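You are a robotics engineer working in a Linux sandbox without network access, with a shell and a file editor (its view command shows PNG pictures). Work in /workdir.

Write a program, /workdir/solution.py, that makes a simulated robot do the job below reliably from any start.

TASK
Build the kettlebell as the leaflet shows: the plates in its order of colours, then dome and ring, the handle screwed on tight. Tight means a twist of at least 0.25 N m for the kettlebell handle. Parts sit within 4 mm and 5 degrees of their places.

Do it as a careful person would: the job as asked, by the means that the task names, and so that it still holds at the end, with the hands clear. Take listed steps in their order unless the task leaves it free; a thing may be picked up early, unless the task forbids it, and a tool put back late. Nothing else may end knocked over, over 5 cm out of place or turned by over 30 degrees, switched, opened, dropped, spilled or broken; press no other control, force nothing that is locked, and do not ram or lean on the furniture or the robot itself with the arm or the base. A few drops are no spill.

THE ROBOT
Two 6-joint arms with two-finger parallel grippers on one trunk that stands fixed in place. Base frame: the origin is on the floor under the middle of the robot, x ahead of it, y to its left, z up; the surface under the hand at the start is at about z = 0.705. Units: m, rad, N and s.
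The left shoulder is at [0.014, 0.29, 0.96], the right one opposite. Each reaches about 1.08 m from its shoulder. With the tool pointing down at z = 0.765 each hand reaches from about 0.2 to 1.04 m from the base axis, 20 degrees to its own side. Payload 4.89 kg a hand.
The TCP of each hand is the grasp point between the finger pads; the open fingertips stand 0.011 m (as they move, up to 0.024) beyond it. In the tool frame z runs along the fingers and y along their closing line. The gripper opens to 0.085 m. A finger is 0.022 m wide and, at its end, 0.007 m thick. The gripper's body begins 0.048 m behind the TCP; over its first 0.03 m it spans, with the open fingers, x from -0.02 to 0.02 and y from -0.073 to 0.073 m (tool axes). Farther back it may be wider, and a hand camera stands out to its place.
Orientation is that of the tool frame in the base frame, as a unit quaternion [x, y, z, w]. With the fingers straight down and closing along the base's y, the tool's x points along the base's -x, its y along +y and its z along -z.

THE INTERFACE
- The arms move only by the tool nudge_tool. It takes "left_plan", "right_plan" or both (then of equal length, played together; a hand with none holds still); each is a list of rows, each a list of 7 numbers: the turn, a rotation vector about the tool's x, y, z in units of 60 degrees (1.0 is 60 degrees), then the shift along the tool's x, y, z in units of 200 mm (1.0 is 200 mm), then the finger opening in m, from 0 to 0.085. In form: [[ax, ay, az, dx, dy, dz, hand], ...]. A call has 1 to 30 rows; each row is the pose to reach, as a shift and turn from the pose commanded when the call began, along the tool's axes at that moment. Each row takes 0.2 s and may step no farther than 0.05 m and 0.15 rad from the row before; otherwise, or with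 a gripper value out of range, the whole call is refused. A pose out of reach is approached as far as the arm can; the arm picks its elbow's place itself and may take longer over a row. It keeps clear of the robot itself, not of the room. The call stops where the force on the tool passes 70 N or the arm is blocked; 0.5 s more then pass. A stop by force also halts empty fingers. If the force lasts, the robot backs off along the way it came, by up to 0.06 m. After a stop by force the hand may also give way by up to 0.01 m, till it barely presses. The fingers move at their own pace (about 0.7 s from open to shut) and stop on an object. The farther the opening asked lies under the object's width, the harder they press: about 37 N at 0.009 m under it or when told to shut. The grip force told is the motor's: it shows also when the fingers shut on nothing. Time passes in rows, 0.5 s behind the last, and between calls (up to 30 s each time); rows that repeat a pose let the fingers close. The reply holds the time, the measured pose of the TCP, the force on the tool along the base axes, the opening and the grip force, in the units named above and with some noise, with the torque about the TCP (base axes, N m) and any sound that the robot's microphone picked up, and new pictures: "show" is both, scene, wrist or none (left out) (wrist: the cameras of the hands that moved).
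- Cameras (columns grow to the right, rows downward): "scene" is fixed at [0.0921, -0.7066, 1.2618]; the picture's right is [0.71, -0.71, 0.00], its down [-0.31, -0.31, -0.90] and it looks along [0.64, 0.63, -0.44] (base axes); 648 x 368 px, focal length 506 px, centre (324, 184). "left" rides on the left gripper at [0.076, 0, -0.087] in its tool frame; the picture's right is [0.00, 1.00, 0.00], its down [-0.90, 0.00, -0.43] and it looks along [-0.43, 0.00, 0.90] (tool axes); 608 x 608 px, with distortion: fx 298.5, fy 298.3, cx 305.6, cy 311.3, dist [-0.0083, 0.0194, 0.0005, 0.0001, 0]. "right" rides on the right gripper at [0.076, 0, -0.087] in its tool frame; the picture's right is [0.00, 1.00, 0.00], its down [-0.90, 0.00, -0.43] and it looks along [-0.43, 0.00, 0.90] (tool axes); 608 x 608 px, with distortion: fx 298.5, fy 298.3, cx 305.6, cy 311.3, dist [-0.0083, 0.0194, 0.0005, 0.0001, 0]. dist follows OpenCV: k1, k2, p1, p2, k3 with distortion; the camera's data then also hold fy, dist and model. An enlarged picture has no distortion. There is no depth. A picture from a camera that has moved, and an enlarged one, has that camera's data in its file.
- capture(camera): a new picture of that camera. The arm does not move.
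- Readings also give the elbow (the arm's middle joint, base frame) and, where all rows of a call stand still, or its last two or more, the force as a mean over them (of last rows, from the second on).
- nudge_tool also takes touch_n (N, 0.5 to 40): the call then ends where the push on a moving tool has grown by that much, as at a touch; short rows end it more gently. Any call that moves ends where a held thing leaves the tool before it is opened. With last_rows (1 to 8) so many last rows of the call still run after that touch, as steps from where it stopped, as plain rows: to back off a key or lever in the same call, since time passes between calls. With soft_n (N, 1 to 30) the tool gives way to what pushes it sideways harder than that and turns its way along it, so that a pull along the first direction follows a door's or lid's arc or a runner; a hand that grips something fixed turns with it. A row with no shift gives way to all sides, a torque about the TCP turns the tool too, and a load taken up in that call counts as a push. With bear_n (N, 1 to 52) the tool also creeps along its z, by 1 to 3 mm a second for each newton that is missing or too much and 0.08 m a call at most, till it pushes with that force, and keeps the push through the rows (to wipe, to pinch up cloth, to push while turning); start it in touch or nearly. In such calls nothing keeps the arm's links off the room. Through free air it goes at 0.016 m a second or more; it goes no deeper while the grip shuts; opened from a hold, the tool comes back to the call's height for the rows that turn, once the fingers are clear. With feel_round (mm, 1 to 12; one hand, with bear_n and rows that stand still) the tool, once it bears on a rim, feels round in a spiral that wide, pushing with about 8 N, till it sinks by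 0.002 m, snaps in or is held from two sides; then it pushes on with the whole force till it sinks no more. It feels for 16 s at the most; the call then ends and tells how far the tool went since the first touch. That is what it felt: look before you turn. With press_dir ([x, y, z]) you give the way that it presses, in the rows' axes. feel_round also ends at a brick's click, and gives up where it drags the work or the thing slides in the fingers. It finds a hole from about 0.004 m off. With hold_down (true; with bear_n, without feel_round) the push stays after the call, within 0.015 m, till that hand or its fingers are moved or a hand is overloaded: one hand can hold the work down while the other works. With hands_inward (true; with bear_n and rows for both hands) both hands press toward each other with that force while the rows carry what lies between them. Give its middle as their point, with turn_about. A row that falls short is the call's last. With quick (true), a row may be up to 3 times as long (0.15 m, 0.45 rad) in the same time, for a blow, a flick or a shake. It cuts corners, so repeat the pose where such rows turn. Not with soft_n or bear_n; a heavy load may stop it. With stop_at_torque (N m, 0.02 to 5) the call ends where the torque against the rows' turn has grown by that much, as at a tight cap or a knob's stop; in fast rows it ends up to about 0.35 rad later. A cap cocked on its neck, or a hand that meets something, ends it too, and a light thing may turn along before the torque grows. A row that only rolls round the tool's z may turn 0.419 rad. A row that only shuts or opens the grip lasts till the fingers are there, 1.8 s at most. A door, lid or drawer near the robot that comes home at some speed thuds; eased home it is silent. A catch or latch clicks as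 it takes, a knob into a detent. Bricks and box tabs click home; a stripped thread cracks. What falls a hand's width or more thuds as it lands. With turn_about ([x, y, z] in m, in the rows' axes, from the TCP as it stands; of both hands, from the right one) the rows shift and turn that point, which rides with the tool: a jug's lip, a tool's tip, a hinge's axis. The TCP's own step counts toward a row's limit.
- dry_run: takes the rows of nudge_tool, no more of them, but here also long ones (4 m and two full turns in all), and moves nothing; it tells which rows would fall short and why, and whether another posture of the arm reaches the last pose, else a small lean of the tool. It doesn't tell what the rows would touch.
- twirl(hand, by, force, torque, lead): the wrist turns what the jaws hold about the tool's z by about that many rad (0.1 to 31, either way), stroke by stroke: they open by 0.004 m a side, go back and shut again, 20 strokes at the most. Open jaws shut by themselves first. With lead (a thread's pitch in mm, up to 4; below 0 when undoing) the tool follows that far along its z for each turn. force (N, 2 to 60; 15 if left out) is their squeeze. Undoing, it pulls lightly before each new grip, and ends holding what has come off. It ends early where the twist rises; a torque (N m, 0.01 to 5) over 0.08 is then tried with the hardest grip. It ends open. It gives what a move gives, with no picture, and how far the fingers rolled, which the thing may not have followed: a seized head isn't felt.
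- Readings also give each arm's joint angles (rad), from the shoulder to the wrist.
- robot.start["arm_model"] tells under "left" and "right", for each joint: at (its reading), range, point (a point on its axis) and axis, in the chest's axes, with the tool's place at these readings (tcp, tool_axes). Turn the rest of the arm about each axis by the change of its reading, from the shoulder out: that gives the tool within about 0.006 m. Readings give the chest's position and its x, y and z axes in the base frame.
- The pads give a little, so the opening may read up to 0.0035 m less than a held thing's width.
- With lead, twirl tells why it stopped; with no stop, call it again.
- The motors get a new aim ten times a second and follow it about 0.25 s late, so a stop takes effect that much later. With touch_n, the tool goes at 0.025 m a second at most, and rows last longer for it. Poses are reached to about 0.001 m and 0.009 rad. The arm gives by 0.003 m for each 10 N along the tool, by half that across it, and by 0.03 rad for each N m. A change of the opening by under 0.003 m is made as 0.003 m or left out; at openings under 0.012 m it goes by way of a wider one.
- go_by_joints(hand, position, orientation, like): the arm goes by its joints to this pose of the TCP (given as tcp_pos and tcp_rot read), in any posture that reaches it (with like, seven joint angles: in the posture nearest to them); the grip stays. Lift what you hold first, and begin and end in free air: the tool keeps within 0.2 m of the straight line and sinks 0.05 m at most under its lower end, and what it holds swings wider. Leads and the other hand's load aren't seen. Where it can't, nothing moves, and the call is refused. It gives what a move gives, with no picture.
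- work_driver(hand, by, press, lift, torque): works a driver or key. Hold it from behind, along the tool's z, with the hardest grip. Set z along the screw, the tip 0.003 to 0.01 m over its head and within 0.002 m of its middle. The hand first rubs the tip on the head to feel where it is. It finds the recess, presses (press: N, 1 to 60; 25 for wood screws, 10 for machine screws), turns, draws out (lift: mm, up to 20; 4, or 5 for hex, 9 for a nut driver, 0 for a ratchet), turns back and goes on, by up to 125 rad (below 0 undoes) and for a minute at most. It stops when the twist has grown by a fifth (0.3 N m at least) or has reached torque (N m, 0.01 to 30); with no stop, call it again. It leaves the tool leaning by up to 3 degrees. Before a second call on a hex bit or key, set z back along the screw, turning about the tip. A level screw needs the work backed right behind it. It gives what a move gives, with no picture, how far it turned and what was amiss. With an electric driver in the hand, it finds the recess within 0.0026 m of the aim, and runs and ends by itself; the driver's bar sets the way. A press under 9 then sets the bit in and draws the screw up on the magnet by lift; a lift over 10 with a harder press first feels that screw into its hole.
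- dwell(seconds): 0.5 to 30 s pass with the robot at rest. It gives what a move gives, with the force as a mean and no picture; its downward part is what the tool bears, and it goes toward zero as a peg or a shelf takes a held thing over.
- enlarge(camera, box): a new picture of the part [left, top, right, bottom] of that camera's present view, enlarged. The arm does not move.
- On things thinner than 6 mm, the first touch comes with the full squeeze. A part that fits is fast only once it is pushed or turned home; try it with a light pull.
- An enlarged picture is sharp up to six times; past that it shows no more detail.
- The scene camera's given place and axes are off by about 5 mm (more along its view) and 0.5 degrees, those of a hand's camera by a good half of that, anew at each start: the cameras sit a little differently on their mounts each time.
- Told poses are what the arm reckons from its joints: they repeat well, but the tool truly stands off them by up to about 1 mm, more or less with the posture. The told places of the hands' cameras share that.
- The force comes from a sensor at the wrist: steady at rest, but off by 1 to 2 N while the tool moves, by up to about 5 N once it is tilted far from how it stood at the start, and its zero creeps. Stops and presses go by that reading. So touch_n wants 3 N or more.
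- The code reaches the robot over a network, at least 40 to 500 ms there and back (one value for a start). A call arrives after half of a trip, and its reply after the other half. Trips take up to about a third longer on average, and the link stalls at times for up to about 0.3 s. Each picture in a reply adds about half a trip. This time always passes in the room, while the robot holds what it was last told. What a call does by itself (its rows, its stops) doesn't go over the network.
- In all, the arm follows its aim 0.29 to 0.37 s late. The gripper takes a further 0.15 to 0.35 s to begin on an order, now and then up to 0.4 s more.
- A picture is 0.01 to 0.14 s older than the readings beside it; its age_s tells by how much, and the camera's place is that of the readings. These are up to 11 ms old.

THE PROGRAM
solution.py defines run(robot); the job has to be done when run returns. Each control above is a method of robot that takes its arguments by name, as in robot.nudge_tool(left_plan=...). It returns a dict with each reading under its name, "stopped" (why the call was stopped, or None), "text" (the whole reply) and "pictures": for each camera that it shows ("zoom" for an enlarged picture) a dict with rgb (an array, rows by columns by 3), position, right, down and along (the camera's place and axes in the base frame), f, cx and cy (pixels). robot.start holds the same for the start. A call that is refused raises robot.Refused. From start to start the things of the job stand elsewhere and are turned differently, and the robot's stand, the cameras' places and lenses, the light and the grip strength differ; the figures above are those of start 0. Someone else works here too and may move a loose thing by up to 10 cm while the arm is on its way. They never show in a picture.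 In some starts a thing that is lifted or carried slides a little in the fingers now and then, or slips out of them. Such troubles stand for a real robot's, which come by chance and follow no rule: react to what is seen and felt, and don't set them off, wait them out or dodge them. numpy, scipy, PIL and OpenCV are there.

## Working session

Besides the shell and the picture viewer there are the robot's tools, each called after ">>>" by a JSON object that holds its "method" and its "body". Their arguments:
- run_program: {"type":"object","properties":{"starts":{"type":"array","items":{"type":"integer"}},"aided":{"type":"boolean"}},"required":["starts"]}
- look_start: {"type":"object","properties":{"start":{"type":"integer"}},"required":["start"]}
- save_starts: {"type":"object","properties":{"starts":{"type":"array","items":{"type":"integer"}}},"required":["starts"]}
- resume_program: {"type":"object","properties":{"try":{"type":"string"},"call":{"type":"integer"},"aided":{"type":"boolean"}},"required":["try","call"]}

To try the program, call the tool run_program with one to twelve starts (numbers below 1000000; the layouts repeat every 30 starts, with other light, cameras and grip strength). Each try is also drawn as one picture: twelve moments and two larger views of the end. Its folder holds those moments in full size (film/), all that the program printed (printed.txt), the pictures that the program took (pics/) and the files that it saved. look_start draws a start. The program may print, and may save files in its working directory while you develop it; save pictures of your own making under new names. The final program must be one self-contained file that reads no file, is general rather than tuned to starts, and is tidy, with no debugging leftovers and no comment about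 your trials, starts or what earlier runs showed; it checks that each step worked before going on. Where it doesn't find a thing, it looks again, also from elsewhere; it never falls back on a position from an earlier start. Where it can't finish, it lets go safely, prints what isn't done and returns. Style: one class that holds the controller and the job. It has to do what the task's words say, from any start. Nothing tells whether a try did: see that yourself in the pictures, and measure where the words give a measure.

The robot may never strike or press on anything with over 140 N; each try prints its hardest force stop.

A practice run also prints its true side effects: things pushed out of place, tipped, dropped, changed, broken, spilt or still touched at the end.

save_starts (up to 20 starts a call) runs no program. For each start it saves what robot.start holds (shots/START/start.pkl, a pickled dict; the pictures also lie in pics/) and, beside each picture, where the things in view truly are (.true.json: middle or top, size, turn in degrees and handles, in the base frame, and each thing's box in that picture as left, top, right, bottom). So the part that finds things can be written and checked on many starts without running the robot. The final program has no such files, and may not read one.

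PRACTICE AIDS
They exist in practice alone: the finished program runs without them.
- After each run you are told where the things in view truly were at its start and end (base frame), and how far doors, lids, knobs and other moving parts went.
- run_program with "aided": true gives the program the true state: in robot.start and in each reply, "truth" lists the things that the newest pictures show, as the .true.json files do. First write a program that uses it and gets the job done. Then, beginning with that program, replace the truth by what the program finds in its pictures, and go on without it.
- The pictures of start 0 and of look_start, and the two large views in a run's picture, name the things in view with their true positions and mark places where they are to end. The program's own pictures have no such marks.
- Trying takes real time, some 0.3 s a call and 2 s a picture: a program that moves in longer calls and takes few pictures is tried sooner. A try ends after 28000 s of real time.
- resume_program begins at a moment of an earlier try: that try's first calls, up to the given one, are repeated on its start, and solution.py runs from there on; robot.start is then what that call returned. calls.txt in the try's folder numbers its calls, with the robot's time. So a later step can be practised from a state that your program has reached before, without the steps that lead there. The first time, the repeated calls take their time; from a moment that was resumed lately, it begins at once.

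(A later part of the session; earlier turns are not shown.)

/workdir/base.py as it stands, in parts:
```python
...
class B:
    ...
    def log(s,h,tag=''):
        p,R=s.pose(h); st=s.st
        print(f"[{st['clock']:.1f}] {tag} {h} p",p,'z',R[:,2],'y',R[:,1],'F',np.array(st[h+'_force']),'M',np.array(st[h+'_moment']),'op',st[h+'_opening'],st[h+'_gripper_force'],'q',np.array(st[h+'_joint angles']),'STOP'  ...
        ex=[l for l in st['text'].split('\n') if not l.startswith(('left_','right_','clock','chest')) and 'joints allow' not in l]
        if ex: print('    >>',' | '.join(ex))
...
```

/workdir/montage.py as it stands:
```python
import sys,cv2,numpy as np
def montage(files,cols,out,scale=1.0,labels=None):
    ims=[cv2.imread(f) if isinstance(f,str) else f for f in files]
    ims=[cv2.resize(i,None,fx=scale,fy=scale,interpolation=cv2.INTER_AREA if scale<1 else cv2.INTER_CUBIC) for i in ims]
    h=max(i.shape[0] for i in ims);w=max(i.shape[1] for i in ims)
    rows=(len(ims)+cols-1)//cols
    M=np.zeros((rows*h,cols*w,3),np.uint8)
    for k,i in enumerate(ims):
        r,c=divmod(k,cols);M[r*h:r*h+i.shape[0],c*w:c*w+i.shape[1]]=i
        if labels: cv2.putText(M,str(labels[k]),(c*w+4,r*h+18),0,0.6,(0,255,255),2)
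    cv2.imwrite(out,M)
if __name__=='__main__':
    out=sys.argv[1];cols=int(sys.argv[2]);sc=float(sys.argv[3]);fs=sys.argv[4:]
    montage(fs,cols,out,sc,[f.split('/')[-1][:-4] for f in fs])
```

```bash
cd /workdir && cat > core.py <<'E'
"""Builds the kettlebell: plates in the leaflet's order, then dome, ring and the handle, screwed tight."""
import cv2
import numpy as np
from scipy.ndimage import gaussian_filter1d, map_coordinates
from scipy.optimize import least_squares
from scipy.spatial.transform import Rotation

UP = np.array([0.0, 0.0, 1.0])
LEVEL = np.eye(3)


# ---------------------------------------------------------------- geometry

def unit(v):
    v = np.asarray(v, float)
    return v / (np.linalg.norm(v, axis=-1, keepdims=True) + 1e-12)


def turn(vector):
    return Rotation.from_rotvec(vector).as_matrix()


def heading(yaw):
    return np.array([np.cos(yaw), np.sin(yaw), 0.0])


def frame(z, x):
    z = unit(z)
    x = unit(np.asarray(x, float) - z * np.dot(x, z))
    return np.column_stack([x, np.cross(z, x), z])


def at(point, z):
    return np.array([point[0], point[1], z])


def lathe(tone, *profile):
    """A convex round thing, given by (radius, height) pairs."""
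    a = np.linspace(0, 2 * np.pi, 72, endpoint=False)
    rings = [np.column_stack([r * np.cos(a), r * np.sin(a), np.full_like(a, z)]) for r, z in profile]
    return {'tone': tone, 'cloud': np.vstack(rings)}


def bent_tube(tone, radius, *half):
    """A tube in the x-z plane, given by the (x, z) corners of one half."""
    corners = np.array(list(half) + [(-x, z) for x, z in half[::-1]])
    run = np.append(0, np.cumsum(np.linalg.norm(np.diff(corners, axis=0), axis=1)))
    steps = np.linspace(0, run[-1], 200)
    x, z = (np.interp(steps, run, c) for c in corners.T)
    return {'tone': tone, 'spine': np.column_stack([x, 0 * x, z]), 'radius': radius}


# ---------------------------------------------------------------- vision

HUES = {'yellow': (51, 13), 'green': (126, 40), 'blue': (-146, 30), 'red': (3, 13), 'orange': (31, 22)}


def mounted(picture, mount):
    """The picture with its camera's place corrected by the mount's shift and turn."""
    axes = np.column_stack([picture['right'], picture['down'], picture['along']])
    return dict(picture, eye=picture['position'] + axes @ mount[:3], axes=axes @ turn(mount[3:]))


def project(view, points):
    c = (points - view['eye']) @ view['axes']
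    z = np.maximum(c[..., 2], 0.01)
    x, y = c[..., 0] / z, c[..., 1] / z
    if 'dist' in view:
        k1, k2, p1, p2, k3 = view['dist']
        r = x * x + y * y
        g = 1 + r * (k1 + r * (k2 + r * k3))
        x, y = x * g + 2 * p1 * x * y + p2 * (r + 2 * x * x), y * g + p1 * (r + 2 * y * y) + 2 * p2 * x * y
    return np.stack([view['f'] * x + view['cx'], view.get('fy', view['f']) * y + view['cy']], -1)


def scale(view, point):
    """Pixels per metre at that point."""
    return view['f'] / max((point - view['eye']) @ view['axes'][:, 2], 0.01)


def field(view, tone):
    """An image that is high where the picture has that tone."""
    if tone not in view:
        image = cv2.GaussianBlur(view['rgb'].astype(np.float32), (0, 0), 0.7) * view['gains']
        top = image.max(2) + 8
        r, g, b = np.moveaxis(image, 2, 0)
        x, y = r - (g + b) / 2, (g - b) * 0.866
        if tone == 'dark':
            value = -np.log(top)
        elif tone == 'pale':
            value = np.log(image.min(2) + 8)
        else:
            hue, width = HUES[tone]
            off = (np.degrees(np.arctan2(y, x)) - hue + 180) % 360 - 180
            value = np.minimum(np.hypot(x, y) / top / 0.4, 1.2) * np.exp(-(off / width) ** 2)
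        view[tone] = value.astype(np.float32)
    return view[tone]


def sample(image, uv):
    return map_coordinates(image, [uv[..., 1], uv[..., 0]], order=1, cval=np.nan)


def hull_outline(view, cloud, R, t, count):
    uv = project(view, cloud @ R.T + t)
    hull = cv2.convexHull(uv.astype(np.float32), returnPoints=False)[:, 0]
    hull = np.append(hull, hull[0])
    side = np.diff(uv[hull], axis=0)
    length = np.linalg.norm(side, axis=1) + 1e-9
    run = np.append(0, np.cumsum(length))
    steps = (np.arange(count) + 0.5) / count * run[-1]
    k = np.searchsorted(run, steps) - 1
    part = ((steps - run[k]) / length[k])[:, None]
    normals = unit(side[k][:, ::-1] * [1, -1])
    outward = np.sign(np.sum(normals * (uv[hull[k]] - uv.mean(0))))
    return cloud[hull[k]] * (1 - part) + cloud[hull[k + 1]] * part, normals * outward


def tube_outline(view, spine, radius, R, t, count):
    rays = spine - (view['eye'] - t) @ R
    axes = frame(rays.mean(0), [0.8, 0.1, 0.6])
    c = rays @ axes
    px = 1500 * c[:, 2].mean() / c[:, 2]
    spots = c[:, :2] * px[:, None] + 200
    mask = np.zeros((400, 400), np.uint8)
    for spot, size in zip(np.round(16 * spots).astype(int).tolist(), 16 * radius * px):
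        cv2.circle(mask, spot, int(size), 1, -1, shift=4)
    border = np.vstack(cv2.findContours(mask, cv2.RETR_LIST, cv2.CHAIN_APPROX_NONE)[0])[:, 0]
    border = border[np.linspace(0, len(border) - 1, count).astype(int)]
    k = np.argmin(np.linalg.norm(border[:, None] - spots, axis=2) - radius * px, axis=1)
    out, ray = (border - spots[k]) @ axes[:, :2].T, unit(rays[k])
    points = spine[k] + radius * unit(out - ray * np.sum(out * ray, 1, keepdims=True))
    return points, unit(project(view, points @ R.T + t) - project(view, spine[k] @ R.T + t))


def outline(view, shape, R, t, count):
    """Points on the silhouette (in the thing's frame) and their outward normals in the picture."""
    if 'spine' in shape:
        return tube_outline(view, shape['spine'], shape['radius'], R, t, 2 * count)
    return hull_outline(view, shape['cloud'], R, t, count)


def edges(view, shape, R, t, reach):
    """The picture's edges within reach of where the thing's outline is expected."""
    points, normals = outline(view, shape, R, t, 90)
    uv = project(view, points @ R.T + t)
    px = scale(view, R @ points.mean(0) + t)
    span, blur = max(reach * px, 2.5), 2 * max(1.0, 0.0002 * px)
    steps = np.arange(-span - 4, span + 4, 0.5)
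    profile = sample(field(view, shape['tone']), uv[:, None] + normals[:, None] * steps[:, None])
    seen = np.isfinite(profile).all(1)
    drop = -2.5 * blur * gaussian_filter1d(np.nan_to_num(profile), blur, axis=1, order=1, mode='nearest')
    k = np.argmax(np.where(abs(steps) <= span, drop * (1 - 0.4 * (steps / span) ** 2), -9), axis=1)
    a, b, c = (drop[np.arange(len(k)), k + i] for i in (-1, 0, 1))
    shift = steps[k] + 0.5 * np.clip(0.5 * (a - c) / np.minimum(a - 2 * b + c, -1e-6), -1, 1)
    return {'view': view, 'points': points, 'normals': normals, 'uv': uv + normals * shift[:, None], 'px': px,
            'weight': np.clip(b / 0.2, 0, 1) * seen * (b > 0.04)}


def misfit(found, R, t, view=None):
    uv = project(view or found['view'], found['points'] @ R.T + t)
    return np.sum((uv - found['uv']) * found['normals'], 1) / found['px']


def softened(found, errors):
    weight = np.concatenate([f['weight'] for f in found])
    return np.sqrt(weight * np.log1p(errors ** 2)) * np.sign(errors)


def fit(sights, place, guess, spread, reach, fine=0.0015):
    """Fits the parameters of place() to the (view, shape) pairs; also gives the share of outline that agrees."""
    guess, spread = np.array(guess, float), np.array(spread, float)
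    x = guess
    for span in np.geomspace(reach, fine, 4):
        found = [edges(view, shape, *place(x), span) for view, shape in sights]

        def cost(y):
            errors = np.concatenate([misfit(f, *place(y)) for f in found]) * 5 / span
            return np.append(softened(found, errors), (y - guess) / spread)

        x = least_squares(cost, x, x_scale=spread, max_nfev=25).x
    agrees = [(abs(misfit(f, *place(x))) < max(fine / 2, 0.8 / f['px'])) * f['weight'] for f in found]
    return x, np.concatenate(agrees).mean(), found


def search(view, shape, centre, half, turns=(LEVEL,), band=0.004):
    """Places on a level grid round centre where the outline shows best: (score, place, turn), best first."""
    tile = min(25 * band, 2 * half[0], 2 * half[1])
    steps = np.arange(-tile / 2, tile / 2, band)
    grid = np.array([(a, b, 0) for a in steps for b in steps])
    image, hits = field(view, shape['tone']), []
    for x in np.arange(tile / 2 - half[0], half[0], tile):
        for y in np.arange(tile / 2 - half[1], half[1], tile):
            t = centre + np.array([x, y, 0])
            if unit(t - view['eye']) @ view['axes'][:, 2] < 0.5:
                continue
            for R in turns:
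                points, normals = outline(view, shape, R, t, 32)
                uv = project(view, points @ R.T + t + grid[:, None])
                gap = normals * band * scale(view, t)
                contrast = np.clip(sample(image, uv - gap) - sample(image, uv + gap), -0.1, 0.35)
                score = np.nan_to_num(contrast).mean(1) / 0.35
                hits.append((score.max(), t + grid[score.argmax()], R))
    return sorted(hits, key=lambda hit: -hit[0])
E
cat > dbg.py <<'E'
import pickle,time,numpy as np,cv2
from core import *
from montage import montage
np.set_printoptions(precision=4,suppress=True,linewidth=170)
def gains(pic):
    g=np.median(pic['rgb'][580:600,270:340].reshape(-1,3),0)+4; return (g.mean()/g).astype(np.float32)
def draw(found,R,t,size=400):
    out={}
    for e in found:
        k=id(e['view']['rgb'])
        if k not in out: out[k]=[cv2.resize(e['view']['rgb'][...,::-1].copy(),None,fx=2,fy=2,interpolation=cv2.INTER_CUBIC),[]]
        im,U=out[k]; uv=project(e['view'],e['points']@R.T+t); U.append(uv)
        for p,q,w in zip(uv,e['uv'],e['weight']):
            cv2.circle(im,tuple(np.round(p*2+0.5).astype(int).tolist()),1,(0,255,0),-1)
            if w>0: cv2.circle(im,tuple(np.round(q*2+0.5).astype(int).tolist()),1,(255,0,255),-1)
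    res=[]
    for im,U in out.values():
        uv=np.vstack(U); lo=np.maximum((uv.min(0)*2-30).astype(int),0); hi=(uv.max(0)*2+30).astype(int)
        c=im[lo[1]:hi[1],lo[0]:hi[0]]
        if c.size==0: c=im
        s=size/max(c.shape[:2]); res.append(cv2.resize(c,None,fx=s,fy=s,interpolation=cv2.INTER_AREA if s<1 else cv2.INTER_CUBIC))
    return res
def load(st):
    D,T=pickle.load(open(f'runs/010_start{st}/data.pkl','rb'))
    G={'left':gains(D[0][2]),'right':gains(D[1][2])}; M={'left':pickle.load(open(f'tmp/mount{st}.pkl','rb'))[:6],'right':np.zeros(6)}
    def V(k,cal=True): return mounted(dict(D[k][2],gains=G[D[k][1]]),M[D[k][1]]*cal)
    def tr(n): return [t for t in T.values() if n in t['name']]
    return D,V,tr
STS=(2,9,11,18,24,27)
E
cat > t5.py <<'E'
from dbg import *
a=np.radians([0,22,45,68,90])
def mk(p):
    w,zs,zb,rc,zn,xn=p
    return bent_tube('dark',0.012,(xn,zn),(w,zs),*[(w-rc+rc*np.cos(b),zb-rc+rc*np.sin(b)) for b in a])
TUBE=mk([0.063,0.055,0.104,0.025,0.022,0.012]); NECK=lathe('dark',(0.022,0),(0.022,0.034))
DOME=lathe('dark',(0.0475,0),(0.0475,0.003),(0.022,0.030)); RING=lathe('orange',(0.021,0),(0.021,0.012),(0.020,0.013))
ims=[]
for st in STS:
    D,V,tr=load(st)
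    if st==2: print(D[2][2]['along'],D[3][2]['along'],D[3][2].keys())
    h=tr('kettlebell handle')[0]; c=at(h['centre'],0.709); yaw=np.radians(h['yaw'])
    t0=time.time(); hits=search(V(0,0),TUBE,np.array([0.78,0.3,0.709]),(0.25,0.3),[turn(UP*y) for y in np.radians(np.arange(0,180,10))])
    print(st,'handle',c[:2],h['yaw'],[(round(s,2),p[:2].round(3).tolist(),round(np.degrees(np.arctan2(R[1,0],R[0,0])))) for s,p,R in hits[:2]],[round(s,2) for s,p,R in hits if np.linalg.norm(p-c)>0.06][0],round(time.time()-t0,1))
    pl=lambda x:(turn(UP*x[2]),at(x,0.709))
    for k in (0,15,14,16):
        x,q,f=fit([(V(k),TUBE),(V(k),NECK)],pl,[*c[:2],yaw],[0.01,0.01,0.1],0.008); print('   ',k,((x[:2]-c[:2])*1000).round(1),round(np.degrees(x[2]-yaw),1),round(q,2))
        if st in(9,18,27): ims+=draw(f,*pl(x))
    for n,S,k in(('dome',DOME,13),('ring',RING,14)):
        c=at(tr(n)[0]['centre'],0.709); hits=search(V(0,0),S,np.array([0.78,0.3,0.709]),(0.25,0.3))
        x,q,f=fit([(V(k),S)],lambda x:(LEVEL,at(x,0.709)),c[:2],[0.01,0.01],0.008)
        print('   ',n,c[:2],[(round(s,2),p[:2].round(3).tolist()) for s,p,R in hits[:3]],((x-c[:2])*1000).round(1),round(q,2))
        if st in(9,18): ims+=draw(f,LEVEL,at(x,0.709))
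montage(ims,4,'tmp/a.png')
E
python3 t5.py
```

```text
[-0.0029 -0.4324 -0.9017] [-0.0029 -0.4324 -0.9017] dict_keys(['position', 'right', 'down', 'along', 'f', 'cx', 'cy', 'age_s', 'rgb'])
2 handle [0.77  0.377] -90.0 [(np.float32(0.6), [0.774, 0.38], 90), (np.float32(0.58), [0.766, 0.396], 70)] 0.51 5.3
    0 [-0.3  1.1] -2.7 0.34
    15 [ 0.8 -3.1] 0.8 0.54
    14 [-1.7  2.7] -2.2 0.16
    16 [ -4.1 -11.1] -7.7 0.32
    dome [0.705 0.492] [(np.float32(0.83), [0.706, 0.484]), (np.float32(0.64), [0.794, 0.368]), (np.float32(0.62), [1.022, 0.292])] [-1.1 -0.8] 0.62
    ring [0.675 0.347] [(np.float32(1.0), [0.674, 0.344]), (np.float32(0.47), [0.918, 0.424]), (np.float32(0.41), [0.758, 0.1])] [ 0.4 -0. ] 0.67
9 handle [0.845 0.28 ] -100.0 [(np.float32(0.68), [0.842, 0.284], 80), (np.float32(0.65), [1.026, -0.0], 170)] 0.65 4.7
    0 [-2.7 -1.1] 0.1 0.33
    15 [-1.3 -4.6] 0.5 0.52
    14 [-2.8  1.7] -3.2 0.15
    16 [-2.7 -1.4] -2.9 0.22
    dome [0.8   0.405] [(np.float32(0.74), [0.798, 0.408]), (np.float32(0.62), [0.862, 0.256]), (np.float32(0.58), [0.786, 0.016])] [-1.1 -2.9] 0.61
    ring [0.746 0.267] [(np.float32(1.0), [0.742, 0.268]), (np.float32(0.42), [1.002, 0.448]), (np.float32(0.39), [0.986, 0.292])] [-0.9 -1.4] 0.73
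11 handle [0.801 0.263] -101.0 [(np.float32(0.68), [0.798, 0.26], 80), (np.float32(0.66), [1.026, 0.544], 40)] 0.66 4.9
    0 [-0.3  3.2] -1.6 0.39
    15 [-1.2 -2.4] -0.4 0.42
    14 [0.7 0.5] -4.5 0.21
    16 [0.3 3.6] -2.9 0.25
    dome [0.76  0.388] [(np.float32(0.98), [0.754, 0.384]), (np.float32(0.62), [0.818, 0.232]), (np.float32(0.62), [0.722, 0.056])] [-1.4  0.6] 0.71
    ring [0.702 0.252] [(np.float32(1.0), [0.698, 0.248]), (np.float32(0.41), [0.906, 0.348]), (np.float32(0.39), [1.022, 0.248])] [-0.6  0.1] 0.77
18 handle [0.715 0.284] -109.0 [(np.float32(0.84), [0.714, 0.284], 70), (np.float32(0.55), [0.942, 0.42], 30)] 0.55 5.0
    0 [-0.4  1.2] -1.4 0.35
    15 [-2.4 -3.1] -0.4 0.42
    14 [ 0.7 -0.6] -3.3 0.19
    16 [-10.9  -7.5] -4.2 0.3
    dome [0.691 0.414] [(np.float32(0.98), [0.694, 0.416]), (np.float32(0.59), [0.622, 0.064]), (np.float32(0.53), [0.638, 0.068])] [-1.9 -0.7] 0.99
    ring [0.615 0.286] [(np.float32(0.98), [0.614, 0.288]), (np.float32(0.49), [0.674, 0.008]), (np.float32(0.49), [0.662, 0.168])] [-0.2 -0.3] 0.72
24 handle [0.787 0.299] -118.0 [(np.float32(0.81), [0.782, 0.3], 60), (np.float32(0.71), [1.018, 0.012], 170)] 0.71 3.6
    0 [2.2 0. ] -1.3 0.33
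    15 [-1.7 -3.4] -0.3 0.46
    14 [-1.2 -1.9] -0.2 0.17
    16 [-1.6  1.9] -1.1 0.34
    dome [0.783 0.431] [(np.float32(1.0), [0.782, 0.432]), (np.float32(0.6), [0.75, 0.048]), (np.float32(0.57), [0.806, 0.284])] [-0.7 -1.9] 0.59
    ring [0.689 0.316] [(np.float32(1.0), [0.686, 0.32]), (np.float32(0.46), [0.986, 0.548]), (np.float32(0.44), [0.966, 0.364])] [-0.1 -1.3] 0.72
27 handle [0.753 0.349] -106.0 [(np.float32(0.71), [0.746, 0.344], 70), (np.float32(0.59), [1.01, 0.484], 40)] 0.59 3.3
    0 [-3.2 -4.8] -1.7 0.34
    15 [-1.8 -2.6] -0.4 0.38
    14 [-2.4 -1.1] 0.0 0.14
    16 [4.1 7.6] -0.7 0.45
    dome [0.723 0.478] [(np.float32(0.75), [0.718, 0.476]), (np.float32(0.6), [0.71, 0.144]), (np.float32(0.53), [0.774, 0.332])] [-2.  -1.4] 0.65
    ring [0.654 0.347] [(np.float32(1.0), [0.65, 0.344]), (np.float32(0.45), [0.89, 0.488]), (np.float32(0.45), [0.894, 0.508])] [-1.4 -0.4] 0.76
```

View /workdir/tmp/a.png

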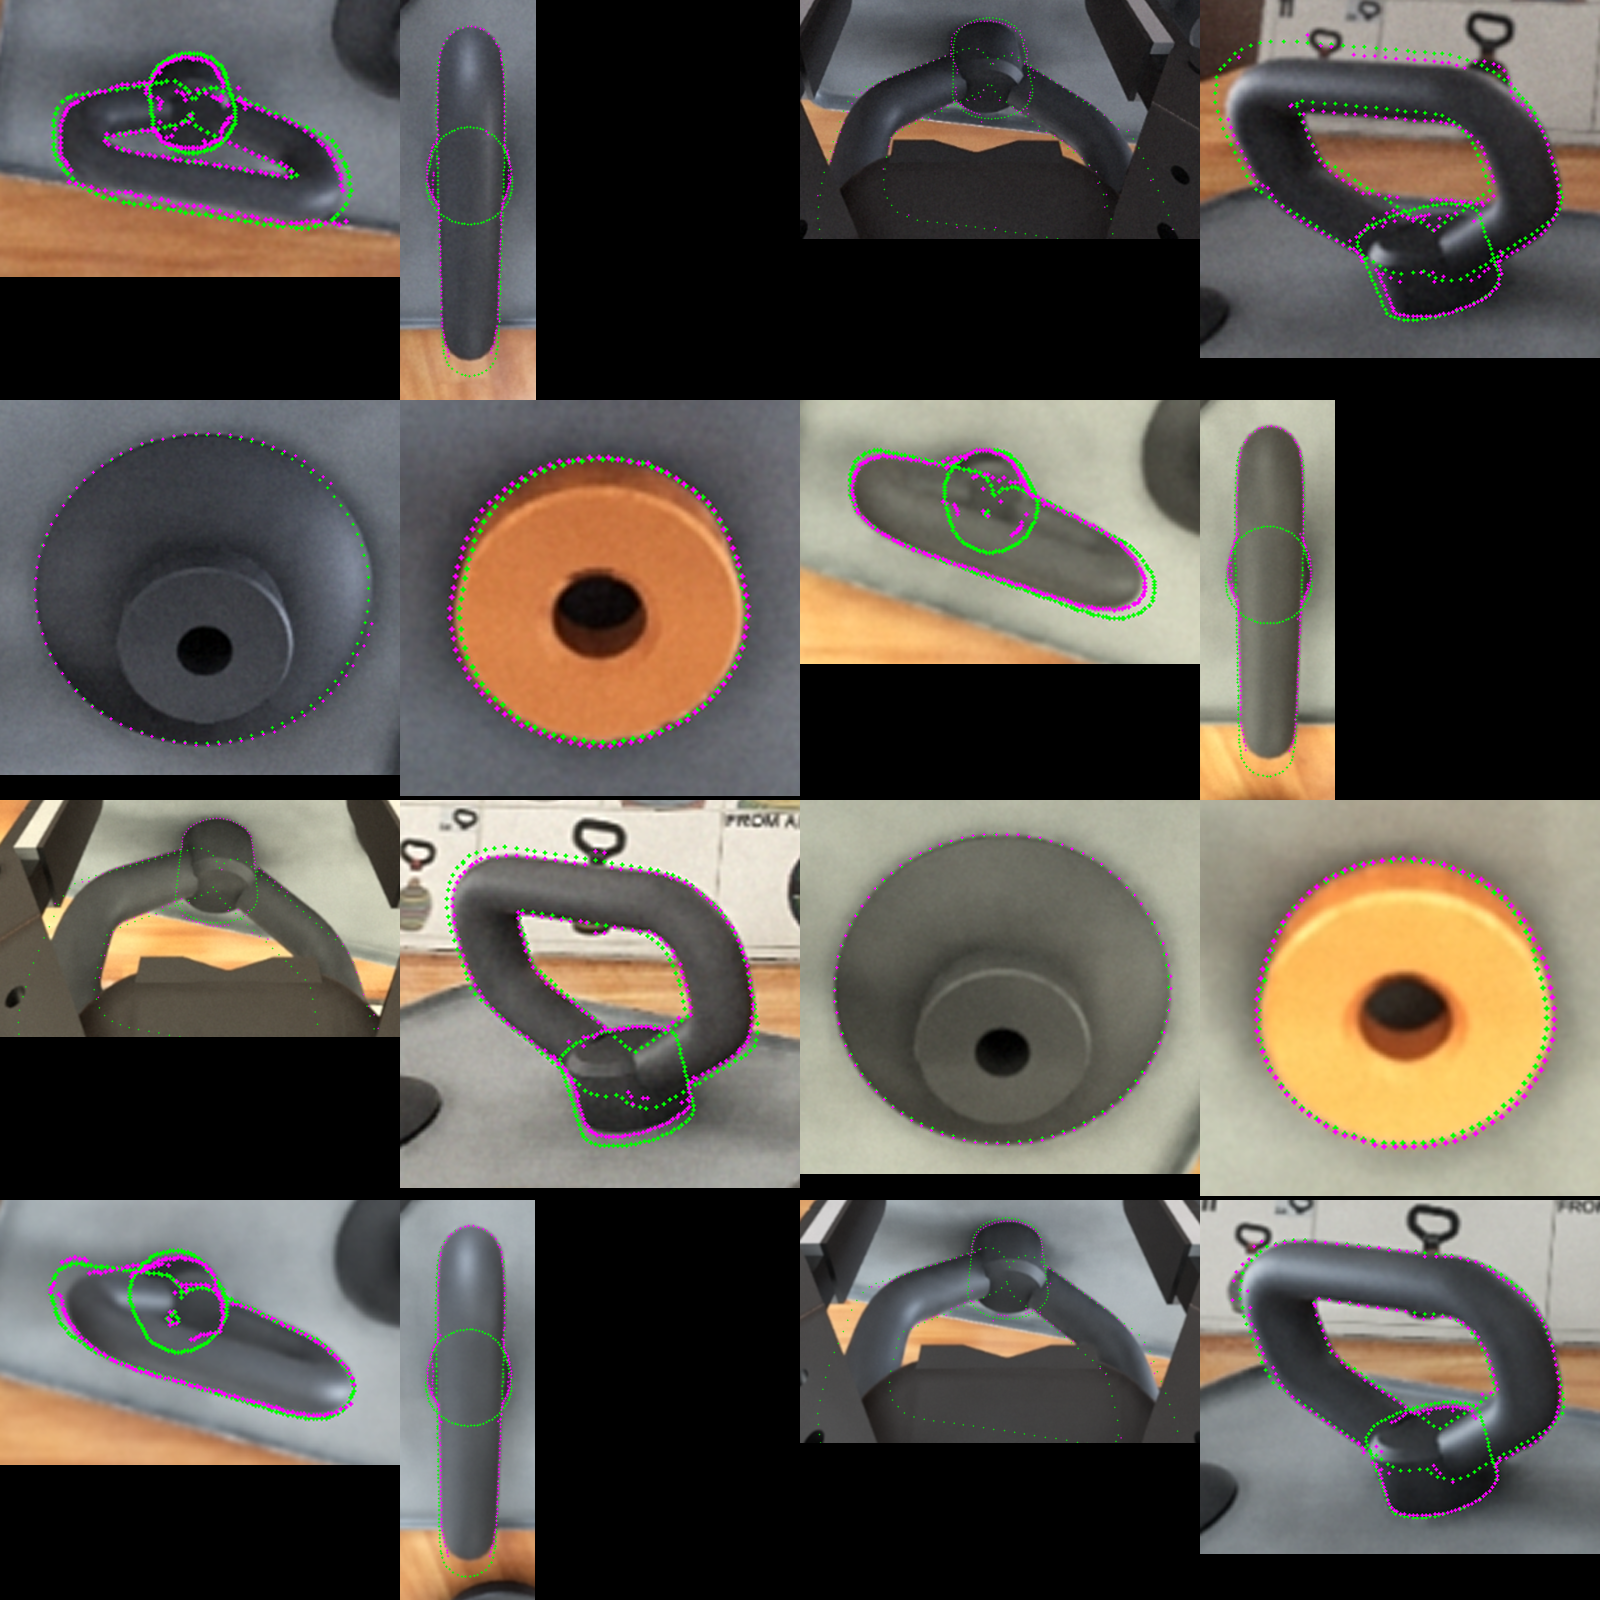

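```bash
cd /workdir && cat > t6.py <<'E'
from dbg import *
def corners(p):
    w,zs,zb,rx,rz,zn,xn,xs=p[:8]; a=np.radians([0,15,30,45,60,75,90])
    return [(xn,zn),(xs,zs),*[(w-rx+rx*np.cos(b),zb-rz+rz*np.sin(b)) for b in a]]
def mk(p): return bent_tube('dark',p[8],*corners(p))
p=np.array([0.062,0.055,0.104,0.028,0.028,0.022,0.012,0.06,0.012])
S=[]
for st in STS:
    D,V,tr=load(st); h=tr('kettlebell handle')[0]
    for k in (0,15,14,16): S.append([V(k),np.array([*at(h['centre'],0.709),np.radians(h['yaw'])]),k])
pl=lambda x:(turn(UP*x[3]),x[:3])
def rays(v,uv):
    d=np.column_stack([(uv[:,0]-v['cx'])/v['f'],(uv[:,1]-v['cy'])/v['fy']]); 
    K=np.array([[v['f'],0,v['cx']],[0,v['fy'],v['cy']],[0,0,1]]); d=cv2.undistortPoints(uv[:,None].astype(float),K,np.array(v['dist']))[:,0]
    return unit(np.column_stack([d,np.ones(len(d))])@v['axes'].T)
for it,reach in enumerate((0.006,0.004,0.003,0.002,0.002)):
    E=[]
    for s in S:
        v,x0,k=s[:3]; x,q,f=fit([(v,mk(p))],pl,x0,[0.006,0.006,0.006,0.05] if k==16 else [0.0002,0.0002,0.0001,0.01],0.006 if k==16 else reach,reach)
        R,t=pl(x); e=f[0]; m=e['weight']>0.6; E.append(((v['eye']-t)@R,rays(v,e['uv'][m])@R,q,f,R,t))
    def cost(p):
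        sp=mk(p)['spine']; out=[]
        for o,r,*_ in E:
            d=sp-o; out.append(np.sqrt(np.maximum((d*d).sum(1)[None]-(r@d.T)**2,0)).min(1)-p[8])
        return np.concatenate(out)/0.0007
    p=least_squares(cost,p,loss='cauchy',x_scale=0.001).x; print(p,np.mean([e[2] for e in E]))
print(np.round(corners(p),4).tolist())
ims=[]
for i in (3,5,7,14,15,19,23,21): ims+=draw(*E[i][3:])
montage(ims,4,'tmp/a.png')
E
python3 t6.py
```

```text
[0.0616 0.0496 0.1042 0.0242 0.0387 0.0204 0.0116 0.0558 0.0116] 0.69721526
[0.0611 0.0493 0.1039 0.0244 0.0383 0.0205 0.0121 0.056  0.0116] 0.6707375
[0.061  0.0488 0.1036 0.0241 0.0384 0.0202 0.0116 0.0556 0.0116] 0.63133866
[0.0609 0.0487 0.1033 0.0238 0.0381 0.0202 0.0116 0.0556 0.0116] 0.60386056
[0.0609 0.0488 0.103  0.0235 0.0376 0.0203 0.0119 0.0557 0.0116] 0.60528904
[[0.0119, 0.0203], [0.0557, 0.0488], [0.0609, 0.0654], [0.0601, 0.0752], [0.0577, 0.0842], [0.054, 0.092], [0.0491, 0.098], [0.0435, 0.1017], [0.0374, 0.103]]
```

View /workdir/tmp/a.png

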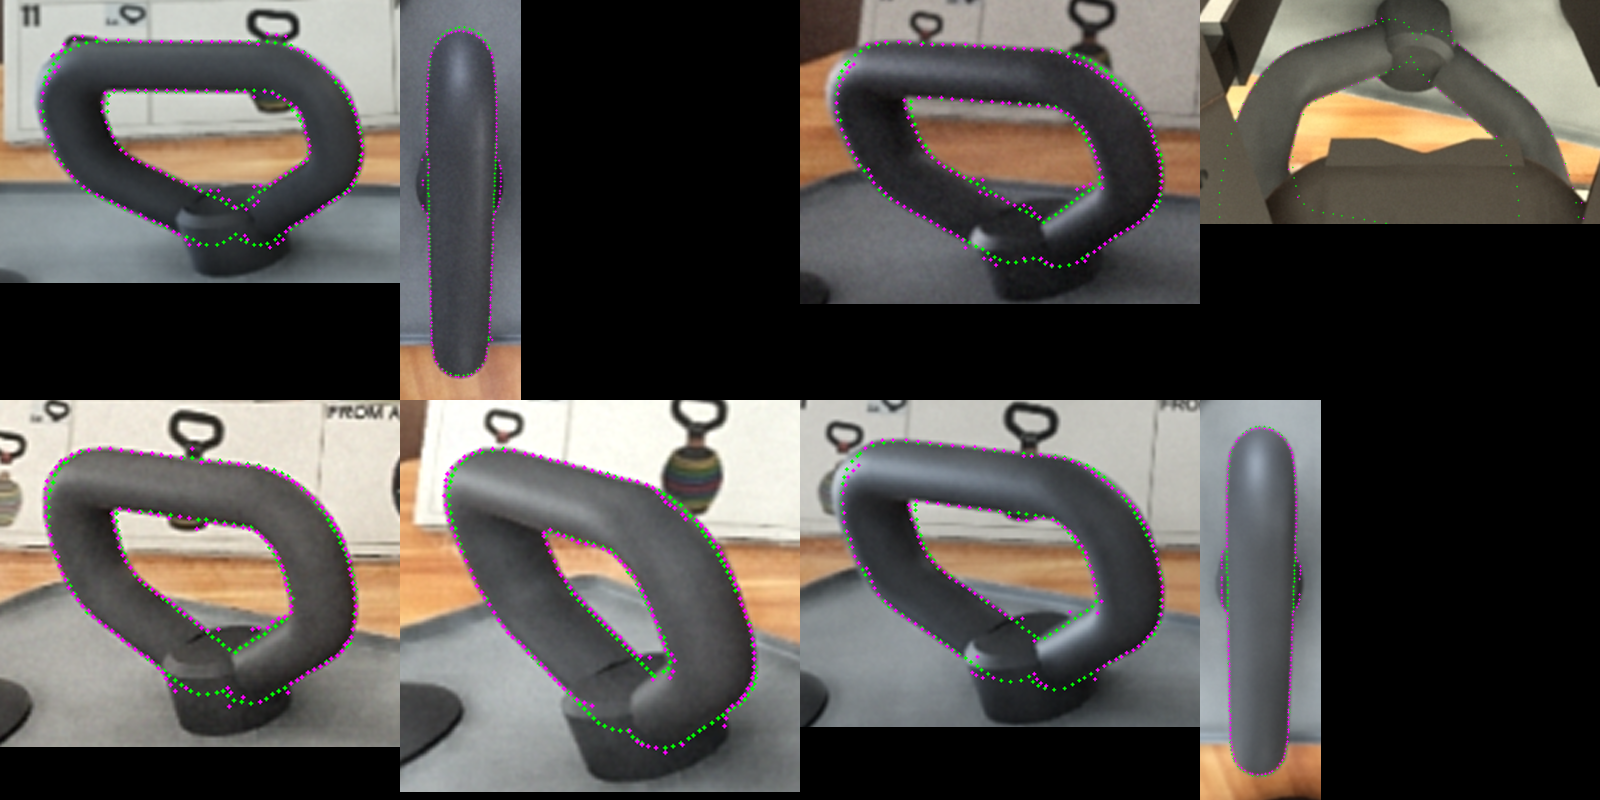

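```bash
cd /workdir && sed -e 's/^def mk(p).*/def corners(p): return [tuple(c) for c in np.append(p[:8],p[9:]).reshape(-1,2)]\ndef mk(p): return bent_tube("dark",p[8],*corners(p))/' -e 's/^p=np.array.*/p=np.array([0.012,0.0203,0.054,0.047,0.061,0.059,0.061,0.072,0.0116,0.057,0.088,0.049,0.099,0.038,0.1035,0.02,0.1035])/' t6.py > t6b.py && python3 t6b.py; cat > t7.py <<'E'
from dbg import *
RAD={'yellow':0.0555,'green':0.0635,'blue':0.0695,'red':0.0725}
PL={c:lathe(c,(r-0.0015,-0.008),(r,-0.0065),(r,0.0065),(r-0.0015,0.008)) for c,r in RAD.items()}
def on_edge(yaw): return frame(heading(yaw+np.pi/2),UP)
ims=[]
for st in STS:
    D,V,tr=load(st); P=sorted(tr('weight plate'),key=lambda t:-t['centre'][1]); col=lambda t:min(RAD,key=lambda c:abs(2*RAD[c]-t['size'][0]))
    print(st,P[0]['yaw']+90,[(col(t)[0],t['centre'][:2]) for t in P]); v=V(1)
    for c in RAD:
        t0=time.time(); z=0.709+RAD[c]; hits=search(v,PL[c],np.array([0.75,-0.25,z]),(0.25,0.35),[on_edge(y) for y in np.radians(np.arange(-30,31,10))])
        keep=[]
        for s,p,R in hits:
            if all(np.linalg.norm(p-k[1])>0.06 for k in keep): keep.append((s,p,R))
            if len(keep)==3: break
        out=[]
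        for s,p,R in keep:
            pl=lambda x:(on_edge(x[2]),at(x,z)); x,q,f=fit([(v,PL[c])],pl,[*p[:2],np.arctan2(-R[0,2],R[1,2])],[0.01,0.01,0.1],0.006,0.002)
            out.append(f'{s:.2f} q{q:.2f} {x[:2].round(3)} {np.degrees(x[2]):.1f} |')
        print('   ',c,*out,round(time.time()-t0,1))
    for k,i in ((18,1),(19,4),(20,6)):
        t=P[i]; c=col(t); yaw=np.radians(t['yaw']+90); pl=lambda x:(on_edge(x[3]),x[:3]); z=0.709+RAD[c]
        x,q,f=fit([(V(k),PL[c])],pl,[*t['centre'][:2],z,yaw],[0.01,0.01,0.003,0.03],0.008); print('      front',((x[:3]-at(t['centre'],z))*1000).round(1),np.degrees(x[3]-yaw).round(1),round(q,2))
        if st in (9,18): ims+=draw(f,*pl(x))
montage(ims,6,'tmp/b.png')
E
python3 t7.py
```

```text
[0.0125 0.0205 0.0541 0.047  0.06   0.0581 0.0606 0.0756 0.0116 0.0592 0.0848 0.0501 0.0967 0.0411 0.103  0.0163 0.1031] 0.70755935
[0.012  0.0203 0.0537 0.0467 0.0599 0.0578 0.0605 0.0751 0.0116 0.0592 0.0847 0.0503 0.0963 0.0411 0.1027 0.0085 0.1029] 0.66500056
[0.0125 0.0205 0.0539 0.0468 0.0599 0.058  0.0605 0.0753 0.0116 0.0591 0.0847 0.0502 0.0965 0.0409 0.1024 0.0089 0.1027] 0.6442404
[0.012  0.0203 0.0536 0.0466 0.0598 0.0576 0.0604 0.0749 0.0116 0.0591 0.0844 0.0512 0.0954 0.0411 0.1023 0.0101 0.1025] 0.6116387
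[0.0117 0.0202 0.0535 0.0465 0.0597 0.0574 0.0604 0.0747 0.0116 0.0591 0.0841 0.0512 0.0953 0.0411 0.1021 0.0063 0.1023] 0.62126994
[[0.0117, 0.0202], [0.0535, 0.0465], [0.0597, 0.0574], [0.0604, 0.0747], [0.0591, 0.0841], [0.0512, 0.0953], [0.0411, 0.1021], [0.0063, 0.1023]]
2 0.0 [('b', [0.702, -0.058]), ('y', [0.702, -0.097]), ('r', [0.702, -0.136]), ('g', [0.702, -0.175]), ('y', [0.702, -0.214]), ('b', [0.702, -0.253]), ('g', [0.702, -0.292])]
    yellow 0.95 q0.56 [ 0.698 -0.203] 0.7 | 0.56 q0.46 [ 0.701 -0.086] 1.3 | 0.29 q0.23 [ 0.892 -0.563] 37.3 | 0.9
    green 0.95 q0.74 [ 0.7   -0.287] -0.4 | 0.74 q0.48 [ 0.701 -0.167] -0.2 | 0.27 q0.47 [ 0.734 -0.288] 1.3 | 0.9
    blue 0.99 q0.43 [ 0.7   -0.247] -2.2 | 0.70 q0.52 [ 0.701 -0.052] 0.3 | 0.38 q0.27 [ 0.773 -0.249] -6.3 | 0.8
    red 0.85 q0.58 [ 0.7   -0.127] 0.4 | 0.43 q0.16 [ 0.643 -0.136] 27.7 | 0.21 q0.11 [ 0.797 -0.118] 2.0 | 0.8
      front [ 7.9 -6.  -8.6] -1.1 0.96
      front [ 4.4 -6.  -5.5] -0.5 0.81
      front [ 6.2 -6.4 -5.4] -0.8 0.86
9 0.0 [('b', [0.802, -0.158]), ('y', [0.802, -0.197]), ('r', [0.802, -0.236]), ('g', [0.802, -0.275]), ('y', [0.802, -0.314]), ('b', [0.802, -0.353]), ('g', [0.802, -0.392])]
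    yellow 1.00 q0.68 [ 0.802 -0.318] 0.3 | 0.91 q0.58 [ 0.802 -0.198] 0.5 | 0.38 q0.29 [ 0.734 -0.204] 10.9 | 0.8
    green 0.96 q0.84 [ 0.803 -0.28 ] -0.4 | 0.63 q0.50 [ 0.799 -0.392] -1.3 | 0.26 q0.12 [ 0.881 -0.292] -14.4 | 0.7
    blue 0.85 q0.59 [ 0.8   -0.357] -0.9 | 0.73 q0.48 [ 0.799 -0.163] 0.5 | 0.45 q0.13 [ 0.733 -0.169] 16.0 | 0.8
    red 0.97 q0.49 [ 0.801 -0.238] -2.2 | 0.37 q0.26 [ 0.866 -0.236] -1.9 | 0.34 q0.27 [ 0.72  -0.239] -1.8 | 0.8
      front [  9.9   1.5 -11.2] 1.1 0.8
      front [ 6.2  0.2 -8.8] 0.7 0.82
      front [ 8.9 -0.4 -9.8] 0.0 0.86
11 -2.0 [('b', [0.766, -0.108]), ('y', [0.764, -0.147]), ('r', [0.763, -0.186]), ('g', [0.762, -0.225]), ('y', [0.76, -0.264]), ('b', [0.759, -0.303]), ('g', [0.758, -0.342])]
    yellow 0.99 q0.56 [ 0.754 -0.266] 0.9 | 0.61 q0.49 [ 0.758 -0.148] 0.3 | 0.44 q0.27 [ 0.707 -0.265] -4.9 | 0.7
    green 0.94 q0.82 [ 0.756 -0.225] -1.9 | 0.81 q0.46 [ 0.753 -0.343] -1.9 | 0.36 q0.64 [ 0.748 -0.225] -1.5 | 0.7
    blue 1.00 q0.58 [ 0.754 -0.307] -2.5 | 0.68 q0.57 [ 0.76  -0.113] -1.2 | 0.46 q0.40 [ 0.72  -0.304] -5.6 | 0.7
    red 0.81 q0.47 [ 0.758 -0.187] -2.1 | 0.50 q0.25 [ 0.702 -0.19 ] 9.3 | 0.31 q0.19 [ 0.818 -0.204] -24.8 | 0.8
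      front [10.5  1.4 -5.5] 0.4 0.94
      front [ 5.1  1.2 -1.4] 0.4 0.8
      front [ 7.8  0.8 -3. ] 0.4 0.84
18 0.0 [('b', [0.652, -0.108]), ('y', [0.652, -0.147]), ('r', [0.652, -0.186]), ('g', [0.652, -0.225]), ('y', [0.652, -0.264]), ('b', [0.652, -0.303]), ('g', [0.652, -0.342])]
    yellow 0.89 q0.49 [ 0.649 -0.264] -0.7 | 0.62 q0.49 [ 0.65  -0.143] 1.2 | 0.32 q0.11 [ 0.722 -0.271] -13.3 | 0.7
    green 1.00 q0.80 [ 0.65  -0.221] -0.3 | 0.88 q0.59 [ 0.65 -0.34] -0.7 | 0.44 q0.36 [ 0.614 -0.222] 2.6 | 0.7
    blue 1.00 q0.53 [ 0.651 -0.303] -1.6 | 0.74 q0.63 [ 0.653 -0.107] 0.2 | 0.40 q0.33 [ 0.611 -0.3  ] -5.8 | 0.8
    red 0.78 q0.50 [ 0.651 -0.183] 0.8 | 0.38 q0.26 [ 0.972 -0.551] -30.4 | 0.35 q0.08 [ 0.595 -0.175] -0.9 | 0.8
      front [ 2.6 -1.9 -6.6] -0.4 0.92
      front [ 0.5 -2.3 -4.8] -0.7 0.88
      front [ 1.5 -2.3 -4.4] -0.6 0.89
24 0.0 [('b', [0.752, -0.108]), ('y', [0.752, -0.147]), ('r', [0.752, -0.186]), ('g', [0.752, -0.225]), ('y', [0.752, -0.264]), ('b', [0.752, -0.303]), ('g', [0.752, -0.342])]
    yellow 1.00 q0.58 [ 0.746 -0.264] 2.3 | 0.56 q0.42 [ 0.746 -0.143] 3.3 | 0.30 q0.18 [ 0.819 -0.268] -9.1 | 1.0
    green 0.99 q0.77 [ 0.748 -0.222] -0.6 | 0.93 q0.57 [ 0.747 -0.342] -0.5 | 0.33 q0.58 [ 0.776 -0.223] -2.4 | 1.3
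    blue 1.00 q0.59 [ 0.747 -0.304] -0.0 | 0.68 q0.62 [ 0.747 -0.108] 0.6 | 0.42 q0.43 [ 0.775 -0.305] 1.7 | 0.8
    red 0.71 q0.49 [ 0.748 -0.184] -0.9 | 0.29 q0.19 [ 0.812 -0.198] -22.2 | 0.27 q0.43 [ 0.717 -0.173] 4.7 | 0.7
      front [ 2.  -0.1 -3. ] 0.0 0.92
      front [-3.9 -0.3  2.7] 0.1 0.93
      front [-2.5  0.1  2.2] 0.2 0.93
27 14.0 [('b', [0.658, -0.06]), ('y', [0.667, -0.098]), ('r', [0.676, -0.136]), ('g', [0.685, -0.173]), ('y', [0.695, -0.211]), ('b', [0.704, -0.249]), ('g', [0.713, -0.287])]
    yellow 0.75 q0.49 [ 0.685 -0.209] 13.9 | 0.61 q0.43 [ 0.659 -0.095] 13.8 | 0.44 q0.40 [ 0.732 -0.201] 7.2 | 0.7
    green 0.88 q0.41 [ 0.676 -0.171] 15.3 | 0.85 q0.61 [ 0.705 -0.289] 13.4 | 0.27 q0.17 [ 0.601 -0.2  ] 27.1 | 0.7
    blue 0.90 q0.68 [ 0.696 -0.252] 12.8 | 0.75 q0.64 [ 0.653 -0.058] 13.8 | 0.25 q0.14 [ 0.728 -0.023] 20.5 | 0.8
    red 0.88 q0.43 [ 0.668 -0.134] 14.5 | 0.31 q0.21 [ 0.613 -0.155] 29.5 | 0.28 q0.12 [ 0.757 -0.104] 26.9 | 0.8
      front [ 5.3  1.3 -3.8] -0.8 0.95
      front [ 5.   0.1 -3.8] -1.1 0.82
      front [ 2.8 -1.   0.4] -1.1 0.84
```

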